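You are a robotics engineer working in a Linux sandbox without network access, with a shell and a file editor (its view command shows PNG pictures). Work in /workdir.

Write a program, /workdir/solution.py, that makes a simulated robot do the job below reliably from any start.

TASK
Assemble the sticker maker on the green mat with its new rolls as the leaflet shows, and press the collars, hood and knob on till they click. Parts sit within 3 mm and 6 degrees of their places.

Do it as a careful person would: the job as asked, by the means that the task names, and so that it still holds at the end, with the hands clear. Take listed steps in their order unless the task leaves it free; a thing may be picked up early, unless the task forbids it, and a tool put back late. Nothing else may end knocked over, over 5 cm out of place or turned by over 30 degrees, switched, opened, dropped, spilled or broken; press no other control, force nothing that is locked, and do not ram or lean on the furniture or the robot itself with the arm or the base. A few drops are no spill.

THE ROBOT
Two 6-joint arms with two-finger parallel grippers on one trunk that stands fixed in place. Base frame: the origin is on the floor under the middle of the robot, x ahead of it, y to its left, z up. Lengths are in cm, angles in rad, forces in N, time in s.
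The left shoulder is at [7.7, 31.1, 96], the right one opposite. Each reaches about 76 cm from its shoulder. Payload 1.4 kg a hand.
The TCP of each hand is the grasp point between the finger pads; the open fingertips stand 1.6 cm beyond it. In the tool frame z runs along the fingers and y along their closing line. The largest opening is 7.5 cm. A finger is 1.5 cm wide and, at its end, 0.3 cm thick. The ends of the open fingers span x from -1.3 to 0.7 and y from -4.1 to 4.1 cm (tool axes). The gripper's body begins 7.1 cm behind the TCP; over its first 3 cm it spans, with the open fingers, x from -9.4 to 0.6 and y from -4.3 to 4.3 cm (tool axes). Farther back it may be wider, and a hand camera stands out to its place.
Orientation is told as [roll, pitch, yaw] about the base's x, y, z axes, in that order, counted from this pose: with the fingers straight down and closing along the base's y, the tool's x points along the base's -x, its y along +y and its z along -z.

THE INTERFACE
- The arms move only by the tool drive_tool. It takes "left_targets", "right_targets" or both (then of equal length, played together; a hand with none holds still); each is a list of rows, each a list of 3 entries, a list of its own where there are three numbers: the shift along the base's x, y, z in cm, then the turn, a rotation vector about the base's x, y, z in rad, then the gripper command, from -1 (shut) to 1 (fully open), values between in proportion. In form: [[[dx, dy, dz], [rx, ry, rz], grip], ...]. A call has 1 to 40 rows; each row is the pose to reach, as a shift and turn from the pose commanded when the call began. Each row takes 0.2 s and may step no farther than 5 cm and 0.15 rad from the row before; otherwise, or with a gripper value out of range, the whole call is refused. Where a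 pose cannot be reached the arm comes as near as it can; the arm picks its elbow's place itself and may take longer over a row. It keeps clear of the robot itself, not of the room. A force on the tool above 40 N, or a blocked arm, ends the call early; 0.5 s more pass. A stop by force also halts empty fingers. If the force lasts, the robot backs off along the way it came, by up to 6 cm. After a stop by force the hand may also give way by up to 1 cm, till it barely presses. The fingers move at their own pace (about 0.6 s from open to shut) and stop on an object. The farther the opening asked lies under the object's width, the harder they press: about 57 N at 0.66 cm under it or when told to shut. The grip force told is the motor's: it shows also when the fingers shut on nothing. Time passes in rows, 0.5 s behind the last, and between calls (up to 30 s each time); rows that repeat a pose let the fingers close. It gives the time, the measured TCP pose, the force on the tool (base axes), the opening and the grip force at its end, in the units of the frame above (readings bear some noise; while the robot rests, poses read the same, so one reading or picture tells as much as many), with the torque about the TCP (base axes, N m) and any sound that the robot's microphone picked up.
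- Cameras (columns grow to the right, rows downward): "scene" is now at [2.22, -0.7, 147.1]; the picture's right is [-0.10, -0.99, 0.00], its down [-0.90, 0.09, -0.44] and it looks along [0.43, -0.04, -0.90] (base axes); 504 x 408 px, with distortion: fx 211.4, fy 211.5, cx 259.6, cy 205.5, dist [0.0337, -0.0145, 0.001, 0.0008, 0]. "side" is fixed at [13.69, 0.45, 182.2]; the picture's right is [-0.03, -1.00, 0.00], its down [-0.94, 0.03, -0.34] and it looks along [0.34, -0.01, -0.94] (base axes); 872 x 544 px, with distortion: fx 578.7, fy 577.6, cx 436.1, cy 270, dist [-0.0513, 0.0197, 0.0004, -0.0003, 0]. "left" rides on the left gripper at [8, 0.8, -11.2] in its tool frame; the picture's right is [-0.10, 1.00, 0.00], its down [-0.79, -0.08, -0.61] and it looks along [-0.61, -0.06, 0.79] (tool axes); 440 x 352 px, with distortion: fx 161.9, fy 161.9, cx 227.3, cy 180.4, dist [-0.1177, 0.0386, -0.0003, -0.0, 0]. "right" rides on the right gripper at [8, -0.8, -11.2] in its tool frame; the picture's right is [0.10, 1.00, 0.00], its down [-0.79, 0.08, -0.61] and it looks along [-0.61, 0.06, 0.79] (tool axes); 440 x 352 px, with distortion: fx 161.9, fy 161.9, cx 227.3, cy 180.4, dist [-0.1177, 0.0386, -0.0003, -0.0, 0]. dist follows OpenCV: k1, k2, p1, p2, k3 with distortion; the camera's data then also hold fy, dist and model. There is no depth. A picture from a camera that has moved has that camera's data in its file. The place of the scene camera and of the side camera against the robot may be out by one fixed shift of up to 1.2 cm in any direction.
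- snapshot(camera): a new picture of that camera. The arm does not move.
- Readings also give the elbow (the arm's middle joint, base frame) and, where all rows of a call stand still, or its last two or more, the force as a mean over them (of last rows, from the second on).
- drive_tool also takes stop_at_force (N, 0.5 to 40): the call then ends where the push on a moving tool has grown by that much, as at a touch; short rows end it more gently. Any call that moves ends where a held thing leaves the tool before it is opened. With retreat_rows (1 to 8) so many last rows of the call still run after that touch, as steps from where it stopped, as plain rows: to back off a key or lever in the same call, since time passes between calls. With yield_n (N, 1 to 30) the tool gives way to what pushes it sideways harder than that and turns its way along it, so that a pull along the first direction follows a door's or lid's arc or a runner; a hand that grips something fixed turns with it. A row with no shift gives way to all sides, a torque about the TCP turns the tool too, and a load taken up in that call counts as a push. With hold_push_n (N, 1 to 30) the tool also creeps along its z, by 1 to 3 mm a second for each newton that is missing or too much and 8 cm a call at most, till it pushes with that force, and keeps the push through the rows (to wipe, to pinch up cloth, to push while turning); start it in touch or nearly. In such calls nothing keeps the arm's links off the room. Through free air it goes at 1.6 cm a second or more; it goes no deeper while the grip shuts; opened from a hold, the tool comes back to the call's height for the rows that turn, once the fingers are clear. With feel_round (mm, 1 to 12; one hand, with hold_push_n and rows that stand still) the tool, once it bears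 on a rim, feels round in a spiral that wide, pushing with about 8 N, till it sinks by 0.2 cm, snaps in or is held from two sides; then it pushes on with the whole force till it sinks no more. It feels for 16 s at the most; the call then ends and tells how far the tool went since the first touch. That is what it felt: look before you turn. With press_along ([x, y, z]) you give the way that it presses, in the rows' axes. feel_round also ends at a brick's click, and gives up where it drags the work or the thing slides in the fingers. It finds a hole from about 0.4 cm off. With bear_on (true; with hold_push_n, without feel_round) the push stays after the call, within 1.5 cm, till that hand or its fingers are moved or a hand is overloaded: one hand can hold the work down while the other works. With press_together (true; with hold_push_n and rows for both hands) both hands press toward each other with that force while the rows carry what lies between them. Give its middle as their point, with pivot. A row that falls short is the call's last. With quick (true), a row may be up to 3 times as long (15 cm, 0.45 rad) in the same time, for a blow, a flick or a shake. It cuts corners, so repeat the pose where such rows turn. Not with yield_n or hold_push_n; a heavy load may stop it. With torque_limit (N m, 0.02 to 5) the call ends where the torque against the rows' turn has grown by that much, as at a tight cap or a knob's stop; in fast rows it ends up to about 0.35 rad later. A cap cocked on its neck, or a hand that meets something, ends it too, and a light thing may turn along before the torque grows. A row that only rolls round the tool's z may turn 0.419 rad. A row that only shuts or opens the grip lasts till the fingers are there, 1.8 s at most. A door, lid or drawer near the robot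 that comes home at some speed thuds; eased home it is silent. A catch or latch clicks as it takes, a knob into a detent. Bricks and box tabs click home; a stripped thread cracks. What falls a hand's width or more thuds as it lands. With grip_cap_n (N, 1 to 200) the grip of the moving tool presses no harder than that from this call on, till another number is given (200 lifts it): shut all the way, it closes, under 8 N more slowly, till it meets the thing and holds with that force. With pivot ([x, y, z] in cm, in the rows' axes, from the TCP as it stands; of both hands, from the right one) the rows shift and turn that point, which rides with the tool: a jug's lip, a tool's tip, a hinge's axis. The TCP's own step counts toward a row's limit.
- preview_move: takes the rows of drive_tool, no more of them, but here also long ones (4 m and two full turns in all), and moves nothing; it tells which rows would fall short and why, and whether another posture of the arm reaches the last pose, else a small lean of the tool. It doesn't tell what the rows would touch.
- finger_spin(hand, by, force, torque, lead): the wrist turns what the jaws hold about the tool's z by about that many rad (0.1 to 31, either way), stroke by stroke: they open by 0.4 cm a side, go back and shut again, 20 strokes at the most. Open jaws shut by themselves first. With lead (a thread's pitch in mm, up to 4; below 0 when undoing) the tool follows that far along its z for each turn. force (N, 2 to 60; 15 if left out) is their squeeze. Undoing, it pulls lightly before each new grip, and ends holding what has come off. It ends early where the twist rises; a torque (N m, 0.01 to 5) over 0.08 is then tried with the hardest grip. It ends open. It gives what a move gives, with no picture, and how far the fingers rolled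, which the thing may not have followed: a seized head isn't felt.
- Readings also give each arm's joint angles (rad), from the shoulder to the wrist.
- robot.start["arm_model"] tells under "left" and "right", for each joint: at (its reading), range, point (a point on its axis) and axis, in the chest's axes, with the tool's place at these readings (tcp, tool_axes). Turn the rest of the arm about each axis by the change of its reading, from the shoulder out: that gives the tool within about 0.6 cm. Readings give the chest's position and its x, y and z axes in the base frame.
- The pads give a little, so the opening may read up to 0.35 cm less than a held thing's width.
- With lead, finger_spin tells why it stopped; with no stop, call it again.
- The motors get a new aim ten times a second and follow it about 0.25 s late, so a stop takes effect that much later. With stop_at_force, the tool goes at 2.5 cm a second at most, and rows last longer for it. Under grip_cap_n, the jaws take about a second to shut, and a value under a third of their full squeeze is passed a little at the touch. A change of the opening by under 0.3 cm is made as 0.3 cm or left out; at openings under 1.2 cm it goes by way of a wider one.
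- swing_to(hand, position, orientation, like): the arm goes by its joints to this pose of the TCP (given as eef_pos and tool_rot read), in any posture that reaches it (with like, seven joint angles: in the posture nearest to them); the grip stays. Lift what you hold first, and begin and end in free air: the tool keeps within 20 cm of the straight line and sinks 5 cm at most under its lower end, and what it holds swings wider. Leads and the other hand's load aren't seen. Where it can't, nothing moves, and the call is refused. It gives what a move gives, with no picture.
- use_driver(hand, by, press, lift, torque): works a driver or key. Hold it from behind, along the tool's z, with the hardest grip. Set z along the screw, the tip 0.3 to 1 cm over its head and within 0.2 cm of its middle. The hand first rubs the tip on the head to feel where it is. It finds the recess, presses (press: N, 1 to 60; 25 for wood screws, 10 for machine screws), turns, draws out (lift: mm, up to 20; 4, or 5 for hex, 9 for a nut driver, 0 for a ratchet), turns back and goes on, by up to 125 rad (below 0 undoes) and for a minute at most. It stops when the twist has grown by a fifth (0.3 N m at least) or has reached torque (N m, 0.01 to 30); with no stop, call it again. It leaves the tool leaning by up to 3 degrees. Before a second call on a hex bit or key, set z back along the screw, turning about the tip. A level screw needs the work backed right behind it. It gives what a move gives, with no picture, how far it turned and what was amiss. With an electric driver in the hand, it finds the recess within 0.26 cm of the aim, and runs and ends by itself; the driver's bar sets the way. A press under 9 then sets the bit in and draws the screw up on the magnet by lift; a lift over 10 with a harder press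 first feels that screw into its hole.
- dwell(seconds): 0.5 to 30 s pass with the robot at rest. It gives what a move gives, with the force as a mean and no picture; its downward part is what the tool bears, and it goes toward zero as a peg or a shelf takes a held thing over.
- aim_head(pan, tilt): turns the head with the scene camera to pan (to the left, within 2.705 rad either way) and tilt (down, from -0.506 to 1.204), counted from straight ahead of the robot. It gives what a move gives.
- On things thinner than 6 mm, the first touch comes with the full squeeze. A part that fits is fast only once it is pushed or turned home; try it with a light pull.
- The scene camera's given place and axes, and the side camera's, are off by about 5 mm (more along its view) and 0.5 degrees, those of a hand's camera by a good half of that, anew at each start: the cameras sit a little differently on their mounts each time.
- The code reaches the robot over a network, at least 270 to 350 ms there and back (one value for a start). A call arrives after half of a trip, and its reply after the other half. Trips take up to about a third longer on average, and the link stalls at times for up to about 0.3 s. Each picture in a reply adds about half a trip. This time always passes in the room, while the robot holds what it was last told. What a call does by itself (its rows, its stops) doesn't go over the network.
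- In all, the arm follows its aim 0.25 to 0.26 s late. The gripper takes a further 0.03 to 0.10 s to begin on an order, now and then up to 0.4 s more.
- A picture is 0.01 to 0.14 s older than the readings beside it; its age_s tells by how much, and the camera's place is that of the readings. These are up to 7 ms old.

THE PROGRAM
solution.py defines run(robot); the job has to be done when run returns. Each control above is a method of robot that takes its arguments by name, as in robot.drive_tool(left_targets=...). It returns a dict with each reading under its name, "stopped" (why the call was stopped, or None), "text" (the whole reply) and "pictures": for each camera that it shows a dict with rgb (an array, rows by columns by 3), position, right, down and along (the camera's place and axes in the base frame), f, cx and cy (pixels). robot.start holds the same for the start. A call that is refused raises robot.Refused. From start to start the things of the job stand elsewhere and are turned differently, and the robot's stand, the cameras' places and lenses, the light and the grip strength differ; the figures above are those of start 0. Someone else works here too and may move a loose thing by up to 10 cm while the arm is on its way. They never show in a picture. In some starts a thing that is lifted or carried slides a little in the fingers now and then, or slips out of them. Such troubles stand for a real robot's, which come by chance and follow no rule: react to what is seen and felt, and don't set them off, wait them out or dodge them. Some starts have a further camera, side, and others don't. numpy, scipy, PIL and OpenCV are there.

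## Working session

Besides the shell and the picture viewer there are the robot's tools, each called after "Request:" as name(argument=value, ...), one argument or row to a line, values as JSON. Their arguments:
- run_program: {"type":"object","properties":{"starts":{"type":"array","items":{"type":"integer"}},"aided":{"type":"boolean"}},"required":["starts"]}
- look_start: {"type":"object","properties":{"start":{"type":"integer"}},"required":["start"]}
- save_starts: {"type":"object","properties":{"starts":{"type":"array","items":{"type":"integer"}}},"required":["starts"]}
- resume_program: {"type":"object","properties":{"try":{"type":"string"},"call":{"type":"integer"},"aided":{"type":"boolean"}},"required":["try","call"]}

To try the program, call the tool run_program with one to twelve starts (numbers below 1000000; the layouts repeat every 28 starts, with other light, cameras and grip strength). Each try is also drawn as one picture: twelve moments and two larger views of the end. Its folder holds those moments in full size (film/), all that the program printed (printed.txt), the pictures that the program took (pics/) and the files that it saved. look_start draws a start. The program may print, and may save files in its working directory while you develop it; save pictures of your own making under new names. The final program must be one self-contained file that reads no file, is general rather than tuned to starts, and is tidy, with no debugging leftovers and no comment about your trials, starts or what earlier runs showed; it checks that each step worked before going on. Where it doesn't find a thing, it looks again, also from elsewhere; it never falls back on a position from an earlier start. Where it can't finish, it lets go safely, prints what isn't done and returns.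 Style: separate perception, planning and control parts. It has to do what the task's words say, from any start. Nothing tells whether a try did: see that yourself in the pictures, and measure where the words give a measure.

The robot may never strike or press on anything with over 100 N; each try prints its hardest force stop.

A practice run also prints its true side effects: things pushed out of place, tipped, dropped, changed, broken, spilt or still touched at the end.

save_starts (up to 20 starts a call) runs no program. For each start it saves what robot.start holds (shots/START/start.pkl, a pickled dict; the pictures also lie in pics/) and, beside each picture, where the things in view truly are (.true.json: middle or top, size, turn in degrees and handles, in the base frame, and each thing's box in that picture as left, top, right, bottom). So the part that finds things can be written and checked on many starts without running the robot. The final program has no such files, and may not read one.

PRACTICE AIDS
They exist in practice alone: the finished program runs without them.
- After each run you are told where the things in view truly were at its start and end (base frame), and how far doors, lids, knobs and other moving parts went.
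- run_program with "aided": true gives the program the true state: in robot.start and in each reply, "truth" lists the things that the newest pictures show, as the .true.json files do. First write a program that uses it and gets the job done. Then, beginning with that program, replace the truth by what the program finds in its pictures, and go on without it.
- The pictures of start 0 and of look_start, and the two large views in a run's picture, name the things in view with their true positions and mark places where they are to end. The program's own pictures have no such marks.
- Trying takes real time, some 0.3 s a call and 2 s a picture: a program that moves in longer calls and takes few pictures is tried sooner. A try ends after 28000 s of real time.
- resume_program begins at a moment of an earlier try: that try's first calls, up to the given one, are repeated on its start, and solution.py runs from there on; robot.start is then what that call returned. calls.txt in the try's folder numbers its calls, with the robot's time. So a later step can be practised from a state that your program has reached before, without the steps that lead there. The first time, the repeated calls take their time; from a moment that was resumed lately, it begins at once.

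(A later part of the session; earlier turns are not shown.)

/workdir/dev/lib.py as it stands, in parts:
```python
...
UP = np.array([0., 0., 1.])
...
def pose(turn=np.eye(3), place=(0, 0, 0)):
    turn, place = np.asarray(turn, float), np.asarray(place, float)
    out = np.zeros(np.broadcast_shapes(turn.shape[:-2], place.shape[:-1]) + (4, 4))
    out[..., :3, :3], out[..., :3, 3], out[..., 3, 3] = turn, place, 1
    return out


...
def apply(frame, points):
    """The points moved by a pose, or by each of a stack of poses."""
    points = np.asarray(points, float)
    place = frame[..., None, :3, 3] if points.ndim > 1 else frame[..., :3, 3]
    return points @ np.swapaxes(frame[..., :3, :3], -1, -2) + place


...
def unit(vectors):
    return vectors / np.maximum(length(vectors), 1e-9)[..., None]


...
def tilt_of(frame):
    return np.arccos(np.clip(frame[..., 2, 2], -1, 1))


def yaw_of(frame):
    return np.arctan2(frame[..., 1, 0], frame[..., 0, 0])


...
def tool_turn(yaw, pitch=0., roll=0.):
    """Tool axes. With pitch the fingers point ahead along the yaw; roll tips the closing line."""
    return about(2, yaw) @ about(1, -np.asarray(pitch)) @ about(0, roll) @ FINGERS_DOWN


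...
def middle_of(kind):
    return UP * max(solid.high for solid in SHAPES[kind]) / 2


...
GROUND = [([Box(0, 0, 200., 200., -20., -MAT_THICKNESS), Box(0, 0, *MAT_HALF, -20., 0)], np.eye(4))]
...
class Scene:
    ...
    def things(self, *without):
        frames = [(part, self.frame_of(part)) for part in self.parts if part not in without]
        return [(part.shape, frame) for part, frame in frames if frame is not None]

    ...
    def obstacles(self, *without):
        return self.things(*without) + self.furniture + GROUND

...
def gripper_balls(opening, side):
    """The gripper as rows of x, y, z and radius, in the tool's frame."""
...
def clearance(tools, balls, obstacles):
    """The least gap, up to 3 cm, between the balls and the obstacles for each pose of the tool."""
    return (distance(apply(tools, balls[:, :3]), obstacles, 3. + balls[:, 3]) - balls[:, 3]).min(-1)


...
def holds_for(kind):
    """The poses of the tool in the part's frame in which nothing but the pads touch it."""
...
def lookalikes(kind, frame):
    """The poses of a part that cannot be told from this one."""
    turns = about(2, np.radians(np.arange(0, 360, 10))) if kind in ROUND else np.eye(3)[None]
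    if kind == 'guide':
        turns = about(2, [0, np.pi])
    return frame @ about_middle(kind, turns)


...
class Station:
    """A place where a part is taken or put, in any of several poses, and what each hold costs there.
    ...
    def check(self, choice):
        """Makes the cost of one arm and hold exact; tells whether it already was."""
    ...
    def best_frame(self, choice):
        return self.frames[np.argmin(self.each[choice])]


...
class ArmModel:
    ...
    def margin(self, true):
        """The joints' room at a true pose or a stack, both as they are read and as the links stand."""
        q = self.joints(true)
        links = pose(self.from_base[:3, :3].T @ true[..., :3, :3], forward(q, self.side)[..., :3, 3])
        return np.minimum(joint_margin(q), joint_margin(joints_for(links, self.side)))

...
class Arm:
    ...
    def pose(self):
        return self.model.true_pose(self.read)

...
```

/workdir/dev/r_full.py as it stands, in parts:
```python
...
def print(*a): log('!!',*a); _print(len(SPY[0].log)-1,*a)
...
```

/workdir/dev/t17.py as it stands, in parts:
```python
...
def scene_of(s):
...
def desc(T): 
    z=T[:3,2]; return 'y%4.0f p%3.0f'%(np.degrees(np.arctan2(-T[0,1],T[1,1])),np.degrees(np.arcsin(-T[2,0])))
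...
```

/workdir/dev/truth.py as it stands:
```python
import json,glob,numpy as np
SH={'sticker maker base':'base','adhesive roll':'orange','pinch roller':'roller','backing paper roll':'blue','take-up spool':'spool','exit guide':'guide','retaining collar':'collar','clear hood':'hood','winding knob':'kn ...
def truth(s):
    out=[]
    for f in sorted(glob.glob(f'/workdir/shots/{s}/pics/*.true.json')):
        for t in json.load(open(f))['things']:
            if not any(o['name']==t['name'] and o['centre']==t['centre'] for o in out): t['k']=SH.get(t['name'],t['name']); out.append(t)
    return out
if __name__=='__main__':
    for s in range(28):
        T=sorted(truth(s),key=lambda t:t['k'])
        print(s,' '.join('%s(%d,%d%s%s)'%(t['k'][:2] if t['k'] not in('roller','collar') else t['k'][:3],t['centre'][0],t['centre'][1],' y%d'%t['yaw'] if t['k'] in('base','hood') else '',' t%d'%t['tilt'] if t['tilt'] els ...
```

View /workdir/tmp/a.png

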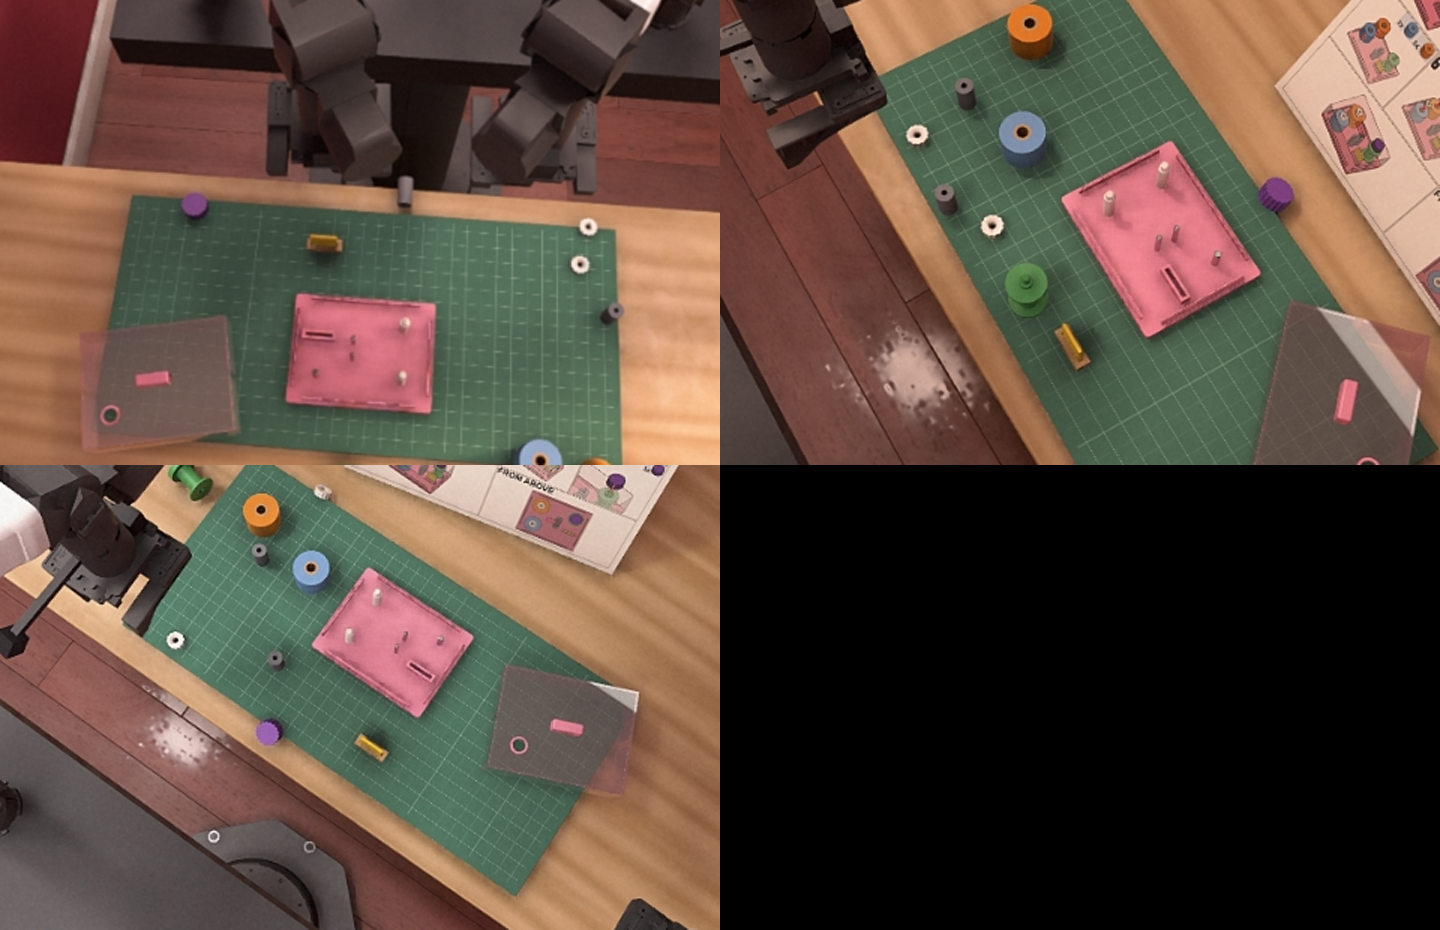

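```bash
cd /workdir/dev; sed -n 1,32p t17.py; time python t46.py
```

```text
from tools import *
from truth import truth
class A: pass
def scene_of(s):
    T=truth(s); g=[t for t in T if t['k']=='guide'][0]; m=[t for t in T if t['k']=='mat']
    mat=flat_pose(*m[0]['centre'],np.radians(m[0]['yaw']+90)) if m else flat_pose(g['centre'][0]+10.5,g['centre'][1]+6,74.9)
    sc=Scene(); used=[]
    for p in sc.parts:
        t=[t for t in T if KIND.get(t['name'])==p.kind and id(t) not in used][0]; used.append(id(t)); c=apply(inverse(mat),t['centre'])
        R=about(2,np.radians(t['yaw'])-yaw_of(mat))
        if t['tilt']>3:
            k=np.argmax(abs(c[:2])-MAT_HALF); R=rotation(np.radians(t['tilt'])*np.cross(UP,np.eye(3)[k]*np.sign(c[k])))
            p.frame=pose(R,c-R@middle_of(p.kind))
        else: p.frame=pose(R,[c[0],c[1],0])
    sc.furniture.append(([Box(1.,0,1.,21,-1,30)],pose(about(1,.38),(24.5 if s in(4,9) else 22,-8,-.9))))
    sc.furniture+=[([TRUNK],inverse(mat)),([HOLDER],flat_pose(-10.5,-6,0,np.pi/2))]
    arms=[]
    for n,sd in SIDES.items():
        a=A(); a.name=n; a.side=sd; a.shunned=[]; a.model=ArmModel(sd,mat); arms.append(a)
    return sc,arms,mat
def desc(T): 
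    z=T[:3,2]; return 'y%4.0f p%3.0f'%(np.degrees(np.arctan2(-T[0,1],T[1,1])),np.degrees(np.arcsin(-T[2,0])))
def one(s):
    sc,arms,mat=scene_of(s); out='%d:'%s; t0=time.time()
    for st in STEPS:
        for it in range(4):
            goals=lookalikes(st.kind,sc.base.frame@st.seat)
            c=[(plan_leg(sc,p,goals,arms),p) for p in sc.parts if p.kind==st.kind and p.seat is None]
            c=[x for x in c if x[0]]
            if not c: out+=' [%s FAIL]'%st.kind; p=[p for p in sc.parts if p.kind==st.kind and p.seat is None][0]; p.seat=st.seat; p.frame=None; break
            leg,p=min(c,key=lambda x:x[0].cost)
            if V: out+='\n  %-14s %5s c%.1f w%.1f take %s %s put %s %s %s'%(st.kind,leg.arm.name,leg.cost,leg.hold.width,desc(leg.take@leg.hold.frame),leg.take[:2,3],desc(leg.put@leg.hold.frame),leg.put[:2,3],'' if leg.last else 'relay t%.0f'%np.degrees(tilt_of(leg.put)))
0: base [62. -4.] ->[57. -6.] (p38 e0.93 c10) |hoo put p46 e0.81 L8 |kno put p40 e0.75 L11  legs 12
1: base [44.  3.]  legs 12
2: base [43. -5.]  legs 11
3: base [54.  6.] ->[49.  9.] (p14 e0.80 c5)  legs 11
4: base [54. -7.] [spool FAIL]  legs 11
5: base [49.  0.] ->[43.  2.] (p22 e1.13 c5)  legs 13
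6: base [57.  7.] ->[52.  6.] (p22 e0.99 c6) |hoo put p38 e0.95 L8  legs 11
7: base [48. -1.]  legs 10
8: base [55.  4.] ->[49.  7.] (p30 e0.86 c6) |hoo put p30 e1.04 L8  legs 10
9: base [58.  6.] ->[55.  2.] (p30 e1.13 c7) [knob FAIL]  legs 9
10: base [58. -8.] ->[54. -8.] (p22 e0.88 c6)  legs 11
11: base [44.  5.]  legs 10
12: base [44. -2.]  legs 11
13: base [54. -2.] |col put p30 e0.76 L8  legs 13
14: base [ 47. -14.]  legs 10
15: base [49.  3.]  legs 15
16: base [ 48. -12.]  legs 11
17: base [43.  0.]  legs 15
18: base [54.  3.] |spo take p35 e0.64 [collar FAIL] |hoo put p38 e0.68 L6  legs 11
19: base [62. -4.] ->[52.  1.] (p38 e0.85 c7)  legs 11
20: base [46. -1.]  legs 11
21: base [55.  5.] ->[50.  5.] (p22 e0.77 c5)  legs 10
22: base [ 54. -13.]  legs 10
23: base [53. -2.]  legs 11
24: base [49.  7.]  legs 11
25: base [66. -3.] ->[55. -3.] (p30 e0.75 c10) |hoo put p30 e1.08 L8  legs 12
26: base [48. -4.] [roller FAIL]  legs 10
27: base [52.  4.] ->[46.  1.] (p22 e1.01 c5)  legs 12
real	1m41.139s
user	3m16.589s
sys	0m0.970s
```

```bash
cd /workdir/dev; cat > t56.py <<'E'
from t17 import *
for s,kind in ((4,'spool'),(9,'knob'),(18,'collar'),(26,'roller')):
    sc,arms,mat=scene_of(s)
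    p=max([p for p in sc.parts if p.kind==kind],key=lambda p:tilt_of(p.frame))
    print(s,kind,'mat',mat[:2,3],'mid',apply(mat@p.frame,middle_of(kind)),'axis',p.frame[:3,2],'local',apply(p.frame,middle_of(kind)))
    H=holds_for(kind); F=lookalikes(kind,p.frame); st=Station(kind,F,arms,H,sc.obstacles(p))
    n0=np.isfinite(st.costs).sum()
    for ch in zip(*np.nonzero(np.isfinite(st.costs))):
        pre=st.costs[ch]; st.check(ch)
        h=H[ch[1]]; T=st.best_frame(ch)@h.frame
        if np.isfinite(st.costs[ch]): print('   ok',arms[ch[0]].name,'w',h.width,'partpitch %.0f'%np.degrees(np.arctan2(h.frame[0,2],-h.frame[2,2])),desc(T),'c%.1f'%st.costs[ch],'slant %.2f'%T[2,1])
    print('   reachable holds',n0,'free',np.isfinite(st.costs).sum())
    # best margin for a tool at the part by pitch
    c=apply(p.frame,middle_of(kind))
    for a in arms:
        o=[]
        for pt in range(20,75,5):
            T=pose(tool_turn(np.radians(np.arange(-90,91,5)),np.radians(pt))); T[:,:3,3]=c-T[:,:3,2]*1.
            m=a.model.margin(T); k=m.argmax(); o.append('%d:%.2f@%d'%(pt,m[k],k*5-90))
        print('  ',a.name,' '.join(o))
E
python t56.py
```

```text
4 spool mat [50. -7.] mid [71.  -7.9 76.1] axis [1. 0. 0.] local [21.  -0.9  1.2]
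   reachable holds 1 free 0
   left 20:-0.53@20 25:-0.52@-30 30:-0.48@-30 35:-0.41@-30 40:-0.33@-30 45:-0.25@-30 50:-0.18@-30 55:-0.11@-30 60:-0.06@-30 65:-0.02@-30 70:-0.00@-30
   right 20:-0.44@20 25:-0.36@20 30:-0.27@20 35:-0.18@20 40:-0.09@20 45:-0.02@20 50:0.14@20 55:0.20@20 60:0.25@20 65:0.28@20 70:0.30@20
9 knob mat [54.7  6.3] mid [71.6  3.6 75.5] axis [0.37 0.   0.93] local [16.98 -2.11  0.6 ]
   reachable holds 4 free 0
   left 20:-0.49@-20 25:-0.43@-20 30:-0.35@-20 35:-0.26@-20 40:-0.17@-20 45:-0.09@-20 50:-0.03@-20 55:0.11@-20 60:0.18@-20 65:0.22@-20 70:0.25@-20
   right 20:-0.53@30 25:-0.50@30 30:-0.44@30 35:-0.36@30 40:-0.28@30 45:-0.20@30 50:-0.13@30 55:-0.06@30 60:-0.02@30 65:0.07@30 70:0.14@30
18 collar mat [50.  3.] mid [66.4 24.1 75.1] axis [0.69 0.   0.72] local [16.4 21.1  0.2]
   ok left w 2.36 partpitch 75 y  -0 p 31 c1.0 slant 0.00
   ok left w 2.36 partpitch 85 y -15 p 41 c1.9 slant -0.24
   reachable holds 4 free 2
   left 20:-0.12@-5 25:-0.03@-5 30:0.15@-5 35:0.23@-5 40:0.28@-5 45:0.33@-5 50:0.37@-5 55:0.40@-5 60:0.42@-5 65:0.42@-25 70:0.42@-30
   right 20:-0.66@40 25:-0.59@40 30:-0.52@40 35:-0.49@65 40:-0.45@40 45:-0.40@40 50:-0.33@40 55:-0.27@40 60:-0.20@40 65:-0.17@40 70:-0.15@40
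26 roller mat [44.9 -3.6] mid [62.2 21.1 75. ] axis [1. 0. 0.] local [18.15 24.08  0.1 ]
   reachable holds 12 free 0
   left 20:0.12@-10 25:0.21@-10 30:0.28@-10 35:0.33@-10 40:0.37@-10 45:0.40@-10 50:0.42@-30 55:0.42@-40 60:0.42@25 65:0.42@30 70:0.42@-55
   right 20:-0.52@5 25:-0.52@-15 30:-0.48@40 35:-0.42@40 40:-0.35@40 45:-0.27@40 50:-0.20@40 55:-0.13@40 60:-0.08@40 65:-0.04@40 70:-0.02@40
```

```bash
cd /workdir/dev; cat > t57.py <<'E'
from t17 import *
sc,arms,mat=scene_of(9); p=[p for p in sc.parts if p.kind=='knob'][0]; a=arms[0]
print('base',apply(mat,sc.base.frame[:3,3]),np.degrees(yaw_of(sc.base.frame)))
for pt in (46,48,50,52,54,56):
  for hz,depth in ((1.1,1.15),(1.4,1.15),(1.55,1.3),(1.2,1.3),(.9,1.3)):
    c=apply(p.frame,UP*hz); best=[]
    for yaw in (-10,-20):
        # closing line square to the knob's axis
        z=tool_turn(np.radians(yaw),np.radians(pt))[:,2]; y=unit(np.cross(p.frame[:3,2],z)); y*=np.sign(y[1]); R=np.c_[np.cross(y,z),y,z]
        T=pose(R,c-z*depth); b=gripper_balls(3.32+1.3,1)
        best.append('m%.2f g%.1f cam%.1f base%.1f sl%.2f'%(a.model.margin(T),clearance(T,b[:-1],GROUND),clearance(T,b[-1:],GROUND),clearance(T,b,sc.things(p)),y[2]))
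    print(pt,hz,depth,' | '.join(best))
E
python t57.py; ls ../runs | grep -E "start9$|start4$|start18$"
```

```text
base [58.2  6.1 74.9] -90.0
46 1.1 1.15 m-0.08 g0.6 cam1.6 base-0.3 sl-0.05 | m-0.08 g0.4 cam1.6 base0.6 sl-0.10
46 1.4 1.15 m-0.09 g0.8 cam1.9 base-0.3 sl-0.05 | m-0.08 g0.7 cam1.9 base0.9 sl-0.10
46 1.55 1.3 m-0.08 g1.0 cam2.1 base-0.3 sl-0.05 | m-0.08 g0.9 cam2.1 base1.0 sl-0.10
46 1.2 1.3 m-0.08 g0.7 cam1.8 base-0.3 sl-0.05 | m-0.07 g0.6 cam1.8 base0.8 sl-0.10
46 0.9 1.3 m-0.08 g0.4 cam1.5 base-0.3 sl-0.05 | m-0.07 g0.3 cam1.5 base0.5 sl-0.10
48 1.1 1.15 m-0.05 g0.5 cam1.1 base-0.3 sl-0.05 | m-0.05 g0.5 cam1.1 base0.1 sl-0.10
48 1.4 1.15 m-0.06 g0.8 cam1.3 base-0.3 sl-0.05 | m-0.05 g0.7 cam1.3 base0.3 sl-0.10
48 1.55 1.3 m-0.06 g1.0 cam1.6 base-0.3 sl-0.05 | m-0.05 g0.9 cam1.6 base0.6 sl-0.10
48 1.2 1.3 m-0.05 g0.7 cam1.2 base-0.3 sl-0.05 | m-0.05 g0.6 cam1.3 base0.3 sl-0.10
48 0.9 1.3 m-0.05 g0.4 cam1.0 base-0.3 sl-0.05 | m-0.04 g0.3 cam1.0 base-0.0 sl-0.10
50 1.1 1.15 m-0.03 g0.5 cam0.5 base-0.5 sl-0.05 | m-0.02 g0.5 cam0.5 base-0.5 sl-0.10
50 1.4 1.15 m-0.03 g0.8 cam0.8 base-0.3 sl-0.05 | m-0.03 g0.7 cam0.8 base-0.2 sl-0.10
50 1.55 1.3 m-0.03 g1.0 cam1.0 base-0.3 sl-0.05 | m-0.02 g0.9 cam1.0 base0.0 sl-0.10
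50 1.2 1.3 m-0.03 g0.7 cam0.7 base-0.3 sl-0.05 | m-0.02 g0.6 cam0.7 base-0.3 sl-0.10
50 0.9 1.3 m-0.02 g0.4 cam0.4 base-0.6 sl-0.05 | m-0.02 g0.3 cam0.4 base-0.6 sl-0.10
52 1.1 1.15 m-0.01 g0.5 cam0.0 base-1.0 sl-0.05 | m-0.00 g0.5 cam0.0 base-1.0 sl-0.11
52 1.4 1.15 m-0.01 g0.8 cam0.3 base-0.7 sl-0.05 | m-0.00 g0.8 cam0.3 base-0.7 sl-0.11
52 1.55 1.3 m-0.01 g1.0 cam0.5 base-0.5 sl-0.05 | m-0.00 g0.9 cam0.5 base-0.5 sl-0.11
52 1.2 1.3 m-0.00 g0.7 cam0.2 base-0.8 sl-0.05 | m0.03 g0.6 cam0.2 base-0.8 sl-0.11
52 0.9 1.3 m-0.00 g0.4 cam-0.1 base-1.1 sl-0.05 | m0.05 g0.3 cam-0.1 base-1.1 sl-0.11
54 1.1 1.15 m0.08 g0.5 cam-0.5 base-1.5 sl-0.05 | m0.09 g0.5 cam-0.5 base-1.5 sl-0.11
54 1.4 1.15 m0.07 g0.8 cam-0.2 base-1.2 sl-0.05 | m0.08 g0.8 cam-0.2 base-1.2 sl-0.11
54 1.55 1.3 m0.07 g1.0 cam-0.0 base-1.0 sl-0.05 | m0.09 g0.9 cam-0.0 base-1.0 sl-0.11
54 1.2 1.3 m0.08 g0.7 cam-0.3 base-1.3 sl-0.05 | m0.10 g0.6 cam-0.3 base-1.3 sl-0.11
54 0.9 1.3 m0.09 g0.4 cam-0.6 base-1.6 sl-0.05 | m0.11 g0.3 cam-0.6 base-1.6 sl-0.11
56 1.1 1.15 m0.12 g0.5 cam-1.1 base-2.1 sl-0.06 | m0.13 g0.5 cam-1.0 base-2.0 sl-0.11
56 1.4 1.15 m0.11 g0.8 cam-0.8 base-1.8 sl-0.06 | m0.12 g0.8 cam-0.8 base-1.8 sl-0.11
56 1.55 1.3 m0.12 g1.0 cam-0.5 base-1.5 sl-0.06 | m0.13 g0.9 cam-0.5 base-1.5 sl-0.11
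56 1.2 1.3 m0.12 g0.6 cam-0.9 base-1.9 sl-0.06 | m0.14 g0.6 cam-0.9 base-1.9 sl-0.11
56 0.9 1.3 m0.13 g0.3 cam-1.2 base-2.2 sl-0.06 | m0.14 g0.3 cam-1.2 base-2.2 sl-0.11
005_start18
010_start9
011_start18
011_start4
```

```bash
cd /workdir; wc -l src/*; ls dev | head -100; cat src/50_planning.py
```

```text
    15 src/00_head.py
   168 src/10_geometry.py
   304 src/20_camera.py
   200 src/30_shapes.py
   366 src/40_finding.py
   320 src/50_planning.py
   241 src/60_arm.py
   511 src/70_skills.py
  2125 total
__pycache__
basex.pkl
build.py
cams1.pkl
cams2.pkl
cams3.pkl
camsL.pkl
colors.pkl
ed.py
ex.py
fit.py
grid.py
kin.py
lg.sh
lib.py
r_common.py
r_full.py
r_survey.py
r_sys.py
r_t1.py
r_t2.py
r_t3.py
r_t4.py
r_t5.py
r_x.py
slides.py
spy.py
t1.py
t10.py
t11.py
t12.py
t13.py
t14.py
t15.py
t16.py
t17.py
t2.py
t20.py
t21.py
t22.py
t23.py
t24.py
t25.py
t26.py
t27.py
t28.py
t29.py
t3.py
t30.py
t31.py
t32.py
t33.py
t34.py
t35.py
t36.py
t37.py
t38.py
t39.py
t4.py
t40.py
t41.py
t42.py
t43.py
t44.py
t45.py
t46.py
t47.py
t48.py
t49.py
t5.py
t50.py
t51.py
t52.py
t53.py
t54.py
t55.py
t56.py
t57.py
t6.py
t7.py
t8.py
t9.py
tools.py
truth.py
vis.py
x1.py
x2.py
x3.py
x4.py
x5.py
x6.py
x7.py
x8.py
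x_head.py
xb.sh


# =============================================================================================
# Planning: how to hold a part, and by which stations it gets to its seat
# =============================================================================================

# The seat is in the base's frame. At entry above it the part meets its pin, and above clear it
# is free of its neighbours too.
Step = namedtuple('Step', 'kind seat entry clear clicks')
STEPS = ([Step('roller', flat_pose(p.x, p.y, PLATE_TOP), 3.35, 3.8, False) for p in ROLLER_PINS]
         + [Step('guide', flat_pose(SLOT.x, SLOT.y, PLATE_TOP), 1.08, 1.08, False),
            Step('spool', flat_pose(SPOOL_PIN.x, SPOOL_PIN.y, PLATE_TOP), 2.55, 2.65, False)]
         + [Step(kind, flat_pose(s.x, s.y, PLATE_TOP), 3.85, 3.85, False)
            for kind, s in zip(('adhesive roll', 'backing roll'), SPINDLES)]
         + [Step('collar', flat_pose(s.x, s.y, s.high), .85, .85, True) for s in SPINDLES]
         + [Step('hood', flat_pose(0, 0, PLATE_TOP), .7, 1.3, True),
            Step('knob', flat_pose(SPOOL_PIN.x, SPOOL_PIN.y, PLATE_TOP + SPOOL_STUB.low), 1., 1., True)])

CLICKING = {step.kind for step in STEPS if step.clicks}

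# A place to grip. The point lies by depth beyond the TCP, the fingertips stay above the floor,
# and the yaws (degrees) turn the closing line away from the part's y axis.
Handle = namedtuple('Handle', 'point yaws width depth floor cost')
ROLL_HANDLES = [Handle((0, 0, 2.6), [0], 5., .5, .3, 0)]
HANDLES = {
    'roller': [Handle((0, 0, 2.7), [0], 2., .6, .3, 0), Handle((0, 0, 3.1), [0], 2., 1.1, .3, .4),
               Handle((0, 0, 2.3), [0], 2., 1.1, .3, .6)],
    'guide': [Handle((0, 0, 2.9), [90, 270], 3.4, .6, .3, 0), Handle((0, 0, 3.1), [0, 180], .38, .9, .3, 1.5)],
    'spool': [Handle((0, 0, 4.55), [0], 4.2, .6, .3, 0), Handle((0, 0, 2.6), [0], 2.38, .9, .6, 1.)],
    'adhesive roll': ROLL_HANDLES,
    'backing roll': ROLL_HANDLES,
    'collar': [Handle((0, 0, .7), [0], 2.36, 1.15, .27, 0)],
    'hood': [Handle((0, 0, 6.3), [90, 270], 3.86, .9, 5.6, 0), Handle((0, 0, 6.3), [0, 180], 1.26, .9, 5.6, .3)],
    'knob': [Handle((0, 0, 1.1), [0], 3.32, .9, .35, 0), Handle((0, 0, 1.4), [0], 3.32, 1.15, .35, .6)],
    'base': [Handle((1.2, 0, 2.3), [0, 180], 2.68, 1., 1.4, 0),
             *[Handle((p.x, p.y, 2.6), range(0, 360, 30), .58, .9, 1.4, 1.) for p in ROLLER_PINS],
             *[Handle((s.x, s.y, 3.2), range(0, 360, 30), 1.2, .5, 1.4, 2.5) for s in SPINDLES]],
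}
FINGER_GAP = .65
LEG_COST = 4.
MOST_LEAN = np.radians(64)

Hold = namedtuple('Hold', 'frame width cost')
Leg = namedtuple('Leg', 'arm hold take put last cost')


@lru_cache(None)
def gripper_balls(opening, side):
    """The gripper as rows of x, y, z and radius, in the tool's frame."""
    balls = []
    for z in (1.5, 1.1, .7, .3, -.2, -.8, -1.4, -2.2, -3.1, -4., -4.9, -6.3):
        low, high, thick = (np.interp(-z, -FINGER_SECTIONS[:, 0], column) for column in FINGER_SECTIONS[:, 1:].T)
        radius = min(thick / 2, .45)
        layers = np.linspace(radius, thick - radius, int(np.ceil(thick / .9)))
        xs = np.linspace(low + radius, high - radius, int((high - low) / max(.35, 2.2 * radius)) + 2)
        balls += [(x, sign * (opening / 2 + y), z, radius) for x in xs for y in layers for sign in (-1, 1)]
    balls += [(x, y, -7.6, 1.3) for x in np.linspace(-8.5, 0, 5) for y in np.linspace(-3.4, 3.4, 4)]
    balls += [(-4.4, 0, z, 3.5) for z in (-11, -14, -17)]
    balls += [(x, .1 * x * side, -11.6, 1.2) for x in (1, 3, 5)] + [(8.3, .8 * side, -11.5, 2.)]
    return np.array(balls)


def part_balls(kind, frame):
    """A part as balls, in the frame that its pose is given in."""
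    step = 1.5 if kind in LARGE else 1.
    points = apply(frame, volume_points(SHAPES[kind], step))
    return np.c_[points, np.zeros(len(points))]


def clearance(tools, balls, obstacles):
    """The least gap, up to 3 cm, between the balls and the obstacles for each pose of the tool."""
    return (distance(apply(tools, balls[:, :3]), obstacles, 3. + balls[:, 3]) - balls[:, 3]).min(-1)


@lru_cache(None)
def holds_for(kind):
    """The poses of the tool in the part's frame in which nothing but the pads touch it."""
    pitches = np.r_[-35:66:5, -135:-40:10, 75:160:10] if kind not in LARGE else np.r_[-10:56:8]
    holds = []
    for handle, pitch in product(HANDLES[kind], np.radians(pitches)):
        tips = handle.floor + (1.6 - handle.depth) * np.cos(pitch) + .6 * abs(np.sin(pitch))
        point = np.r_[handle.point[:2], max(handle.point[2], tips)]
        for turn in tool_turn(np.radians(handle.yaws), pitch):
            frame = pose(turn, point - handle.depth * turn[:, 2])
            openings = handle.width + np.array([.4, .9, 2 * FINGER_GAP])
            if all(clearance(frame, gripper_balls(o, 0), [(SHAPES[kind], np.eye(4))]) > .12 for o in openings):
                holds.append(Hold(frame, handle.width, handle.cost + 12 * max(pitch - .67, 0) * (kind in LARGE)))
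    return holds


def lookalikes(kind, frame):
    """The poses of a part that cannot be told from this one."""
    turns = about(2, np.radians(np.arange(0, 360, 10))) if kind in ROUND else np.eye(3)[None]
    if kind == 'guide':
        turns = about(2, [0, np.pi])
    return frame @ about_middle(kind, turns)


def posture_costs(arm, tools, pressing):
    """How awkward each tool pose is for the arm; infinite where it cannot be had.

    A stretched arm is unsteady, and a wrist that stands far beside the fingers cannot press hard.
    """
    lean, slant = np.arccos(np.clip(-tools[..., 2, 2], -1, 1)), abs(tools[..., 2, 1])
    costs = np.full(lean.shape, np.inf)
    sane = (lean < MOST_LEAN) & (slant < .37)
    q = arm.model.joints(tools[sane])
    margin = np.minimum(arm.model.margin(tools[sane]), arm.model.margin(shifted(tools[sane], 5 * UP)) + .03)
    strain = 2.5 * np.exp(-np.maximum(margin, 0) / .07) + 20 * np.maximum(.8 - q[:, 2], 0) ** 2
    if pressing:
        strain += .8 * np.maximum(wrist_lever(q, arm.side) - 6, 0)
    costs[sane] = np.where(margin > .025, 1.5 * lean[sane] ** 2 + 12 * slant[sane] ** 2 + .1 * q[:, 5] ** 2 + strain, np.inf)
    for tool in arm.shunned:
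        unlike = 3 - (tools[..., :3, :3] * tool[:3, :3]).sum((-1, -2))
        costs += 2 * np.exp(-unlike / .15) * (length(tools[..., :2, 3] - tool[:2, 3]) < 4)
    return costs


def crowding_costs(tools, frames, kind, width, side, obstacles):
    """How near the hand comes to things as it goes straight down to a part at frames and shuts."""
    lifts = shifted(tools[:, None], np.outer([0, .8, 2., 3.5, 5.], UP))
    wide = gripper_balls(width + 2 * FINGER_GAP, side)
    gaps = np.minimum(clearance(lifts, wide, obstacles), clearance(lifts, gripper_balls(width, side), obstacles))
    own = clearance(inverse(frames)[:, None] @ lifts, wide, [(SHAPES[kind], np.eye(4))]).min(1)
    costs = 4 * np.exp(-np.maximum(gaps[:, 1:].min(1), 0) / .3)
    return np.where((gaps.min(1) > .08) & (own > .15), costs, np.inf)


class Station:
    """A place where a part is taken or put, in any of several poses, and what each hold costs there.

    The costs leave out crowding until they are checked.
    """

    def __init__(self, kind, frames, arms, holds, obstacles, extra=0., weight=1., pressing=False):
        self.kind, self.frames, self.arms, self.holds, self.obstacles = kind, frames, arms, holds, obstacles
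        tools = frames @ np.array([hold.frame for hold in holds])[:, None]
        self.each = np.array([weight * posture_costs(arm, tools, pressing) + extra for arm in arms])
        self.costs = self.each.min(-1)
        self.checked = np.zeros(self.costs.shape, bool)

    def check(self, choice):
        """Makes the cost of one arm and hold exact; tells whether it already was."""
        if self.checked[choice]:
            return True
        costs, hold = self.each[choice], self.holds[choice[1]]
        tried = np.flatnonzero(np.isfinite(costs))
        costs[tried] += crowding_costs(self.frames[tried] @ hold.frame, self.frames[tried], self.kind,
                                       hold.width, self.arms[choice[0]].side, self.obstacles)
        self.costs[choice], self.checked[choice] = costs.min(), True
        return False

    def best_frame(self, choice):
        return self.frames[np.argmin(self.each[choice])]


def cheapest_route(takes, puts, allowed):
    """The first leg of the cheapest way from takes[0] to puts[0]; the other stations are relays."""
    arms, holds = takes[0].arms, takes[0].holds
    hold_costs = np.array([hold.cost for hold in holds]) + LEG_COST
    take, put = (np.array([station.costs for station in stations]) for stations in (takes, puts))
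    legs = (take[:, None] + put + hold_costs).min((2, 3)) + np.where(allowed, 0, np.inf)
    while True:
        to_go, route = [legs[:, 0]], [0]
        for _ in range(2):
            to_go.append((legs + np.r_[0, to_go[-1][1:]]).min(1))
        if not np.isfinite(to_go[-1][0]):
            return None
        for rest in (to_go[1], to_go[0], np.full(len(puts), np.inf)):
            route.append(int(np.argmin(legs[route[-1]] + np.r_[0, rest[1:]])))
            if route[-1] == 0:
                break
        choices = [np.unravel_index(np.argmin(take[i] + put[j] + hold_costs), take.shape[1:])
                   for i, j in zip(route[:-1], route[1:])]
        exact = True
        for i, j, choice in zip(route[:-1], route[1:], choices):
            if not (takes[i].check(choice) and puts[j].check(choice)):
                exact, take[i], put[j] = False, takes[i].costs, puts[j].costs
                legs[i] = (take[i] + put + hold_costs).min((1, 2)) + np.where(allowed[i], 0, np.inf)
                legs[:, j] = (take + put[j] + hold_costs).min((1, 2)) + np.where(allowed[:, j], 0, np.inf)
                break
        if exact:
            first = choices[0]
            return Leg(arms[first[0]], holds[first[1]], takes[0].best_frame(first),
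                       puts[route[1]].best_frame(first), route[1] == 0, to_go[-1][0])


def free_poses(kind, turns, things, count, apart, near):
    """Roomy poses on the mat for a part, some way apart, with what each costs."""
    spots = np.mgrid[-12:13:2, -28:29:2].reshape(2, -1).T.astype(float)
    frames = rested(kind, np.repeat(turns, len(spots), 0), np.tile(spots, (len(turns), 1)), [])
    points = apply(frames, volume_points(SHAPES[kind][:1 if kind in LARGE else 3], 2.5))
    room = distance(points, things, 6.).min(1)
    rim = (MAT_HALF - abs(points[..., :2])).min((1, 2))
    middles = apply(frames, middle_of(kind))[:, :2]
    costs = np.where((room > 1.2) & (rim > (0 if kind in LARGE else 2)),
                     1.5 * np.exp(-room / 2) + .015 * length(middles - near[:2]), np.inf)
    chosen = []
    for k in np.argsort(costs)[:np.isfinite(costs).sum()]:
        rivals = [j for j in chosen if j // len(spots) == k // len(spots)]
        if len(rivals) < count and all(length(middles[k] - middles[j]) >= apart for j in rivals):
            chosen.append(k)
    return frames[chosen], costs[chosen]


def leaning_poses(kind, frames):
    """An upright round part may be let go leaning a little, as it then rights itself."""
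    if kind not in ROUND or not is_upright(frames[0]):
        return frames, np.zeros(len(frames))
    rim = np.array([-SHAPES[kind][0].radius, 0, 0])
    leans = [np.eye(4)] + [pose(about(1, angle), rim * -np.sign(angle) + about(1, angle) @ rim * np.sign(angle))
                           for angle in (.1, .2)]
    return np.concatenate([frames @ lean for lean in leans]), np.repeat([0, 1.5, 3.], len(frames))


def relay_poses(scene, part, near, standing):
    """Where a part may be set down on the way: upright, and also lying if it does not stand yet."""
    things = scene.things(part) + scene.furniture
    if part.kind not in ROUND:
        return free_poses(part.kind, about(2, np.radians(np.arange(0, 360, 30))), things, 3, 8., near)
    frames, costs = free_poses(part.kind, np.eye(3)[None], things, 24, 5.5, near)
    if not standing:
        turns = about(2, np.radians(np.arange(0, 360, 45))) @ about(0, np.pi / 2)
        lying, lying_costs = free_poses(part.kind, turns, things, 5, 9., near)
        frames, costs = np.r_[frames, lying], np.r_[costs, lying_costs]
    return frames, costs


def plan_leg(scene, part, goals, arms, goal_costs=0.):
    """The next carry that brings a part toward one of the goal poses, or None."""
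    kind, holds, obstacles = part.kind, holds_for(part.kind), scene.obstacles(part)
    takes = [Station(kind, lookalikes(kind, part.frame), arms, holds, obstacles)]
    puts = [Station(kind, goals, arms, holds, obstacles, goal_costs, 1.3, kind in CLICKING)]
    sure = is_upright(part.frame) or kind not in ROUND
    direct = cheapest_route(takes, puts, np.array([[sure]]))
    if direct and direct.cost < 2 * LEG_COST + 1 or kind == 'base':
        return direct
    near = (part.frame[:3, 3] + goals[0, :3, 3]) / 2
    upright = [sure]
    for frame, cost in zip(*relay_poses(scene, part, near, tilt_of(part.frame) < 1)):
        frames = lookalikes(kind, frame)
        takes.append(Station(kind, frames, arms, holds, obstacles))
        frames, extra = leaning_poses(kind, frames)
        puts.append(Station(kind, frames, arms, holds, obstacles, extra + cost))
        upright.append(is_upright(frame))
    allowed = np.ones((len(takes), len(puts)), bool)
    allowed[:, 0] = upright
    return cheapest_route(takes, puts, allowed)


def plan_held(scene, part, goals, arm, hold, goal_costs=0.):
    """The best of the goal poses for a part that is already in the hand, or None."""
    station = Station(part.kind, goals, [arm], [hold], scene.obstacles(part), goal_costs)
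    station.check((0, 0))
    return station.best_frame((0, 0)) if np.isfinite(station.costs[0, 0]) else None


def base_goals(scene, arms):
    """Poses, with costs, to which the base is worth moving as it overhangs the mat or lies far off."""
    pins = np.array([step.seat[:3, 3] for step in STEPS])
    shoulders = np.array([apply(arm.model.from_base, shoulder(arm.side)) for arm in arms])

    def strain(frames):
        points = apply(frames, pins)[..., :2]
        reach = length(points[..., None, :] - shoulders[:, :2]).min(-1).max(-1)
        overhang = (abs(points) - MAT_HALF + 1.5).max((-1, -2))
        return .4 * np.maximum(reach - 57, 0) + 8 * (overhang > 0)

    here = scene.base.frame
    turns = about(2, yaw_of(here) + np.radians([0, -15, 15]))
    frames, costs = free_poses('base', turns, scene.things(scene.base) + scene.furniture, 99, 0., here[:3, 3])
    costs = strain(frames) + costs + .05 * length(frames[:, :2, 3] - here[:2, 3]) + abs(wrapped(yaw_of(frames) - yaw_of(here)))
    worthwhile = [k for k in np.argsort(costs)[:20] if costs[k] < strain(here) - .5]
    return frames[worthwhile], costs[worthwhile]


# ---- Free moves and viewpoints ----

def raised(tool, balls, obstacles, least):
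    """The pose straight above, by least or more, at which the hand is well clear of everything."""
    tools = shifted(tool, np.outer(least + np.arange(0, 12, .5), UP))
    return tools[np.argmax(np.r_[clearance(tools[:-1], balls, obstacles) > 1.3, True])]


def lifted(arm, tool, level):
    """The pose raised to a level, and moved along the arm's reach as far as its joints need."""
    inward = unit((apply(arm.model.from_base, shoulder(arm.side)) - tool[:3, 3]) * [1, 1, 0])
    rise = max(level - tool[2, 3], 0)
    ways = np.array(sorted(range(-6, 16), key=abs)) * min(rise / 6, 1)
    tools = shifted(tool, rise * UP + np.outer(ways, inward))
    return tools[np.argmax(np.minimum(arm.model.margin(tools), .12))]


def safe_route(arm, goal, balls, obstacles, lowest):
    """Poses by which the hand goes up, over everything at the least height that will do, and down."""
    best, start = None, arm.pose
    spare = np.maximum(1.8 - clearance(np.array([start, goal]), balls, obstacles), 0)
    for level in lowest + np.arange(0, 20, 1.5):
        route = np.array([start, lifted(arm, start, level), lifted(arm, goal, level), goal])
        q = within_limits(arm.model.joints(route))
        room = min(clearance(arm.model.rough_pose(np.linspace(*q[k:k + 2], count)), balls, obstacles).min() + more
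                   for k, count, more in ((0, 5, spare[0] + .2), (1, 30, 0), (2, 5, spare[1] + .2)))
        if best is None or room > best[0]:
            best = room, route[1:]
        if room > 1.8:
            break
    return best[1]


def viewpoint(arm, target, yaw, far, balls, obstacles):
    """A pose from which the hand's camera sees the target past the fingertips and the trunk, or None."""
    sight = unit(np.array([-.3, 0, 1.]))
    for pitch in np.radians(sorted(range(-24, 50, 4), key=abs)):
        turn = tool_turn(yaw, pitch)
        tools = pose(turn, target - (arm.mount[:3, 3] + np.outer(far + np.arange(20), sight)) @ turn.T)
        tools = tools[(tools[:, 2, 3] > (13 if far > 20 else 9)) & (clearance(tools, balls, obstacles) > 2.5)]
        if len(tools) and arm.model.margin(tools[0]) > .1 and not covered(
                target[None], apply(tools[0], arm.mount[:3, 3]), [([TRUNK], arm.model.from_base)], -2.5)[0]:
            return tools[0]
    return None
```

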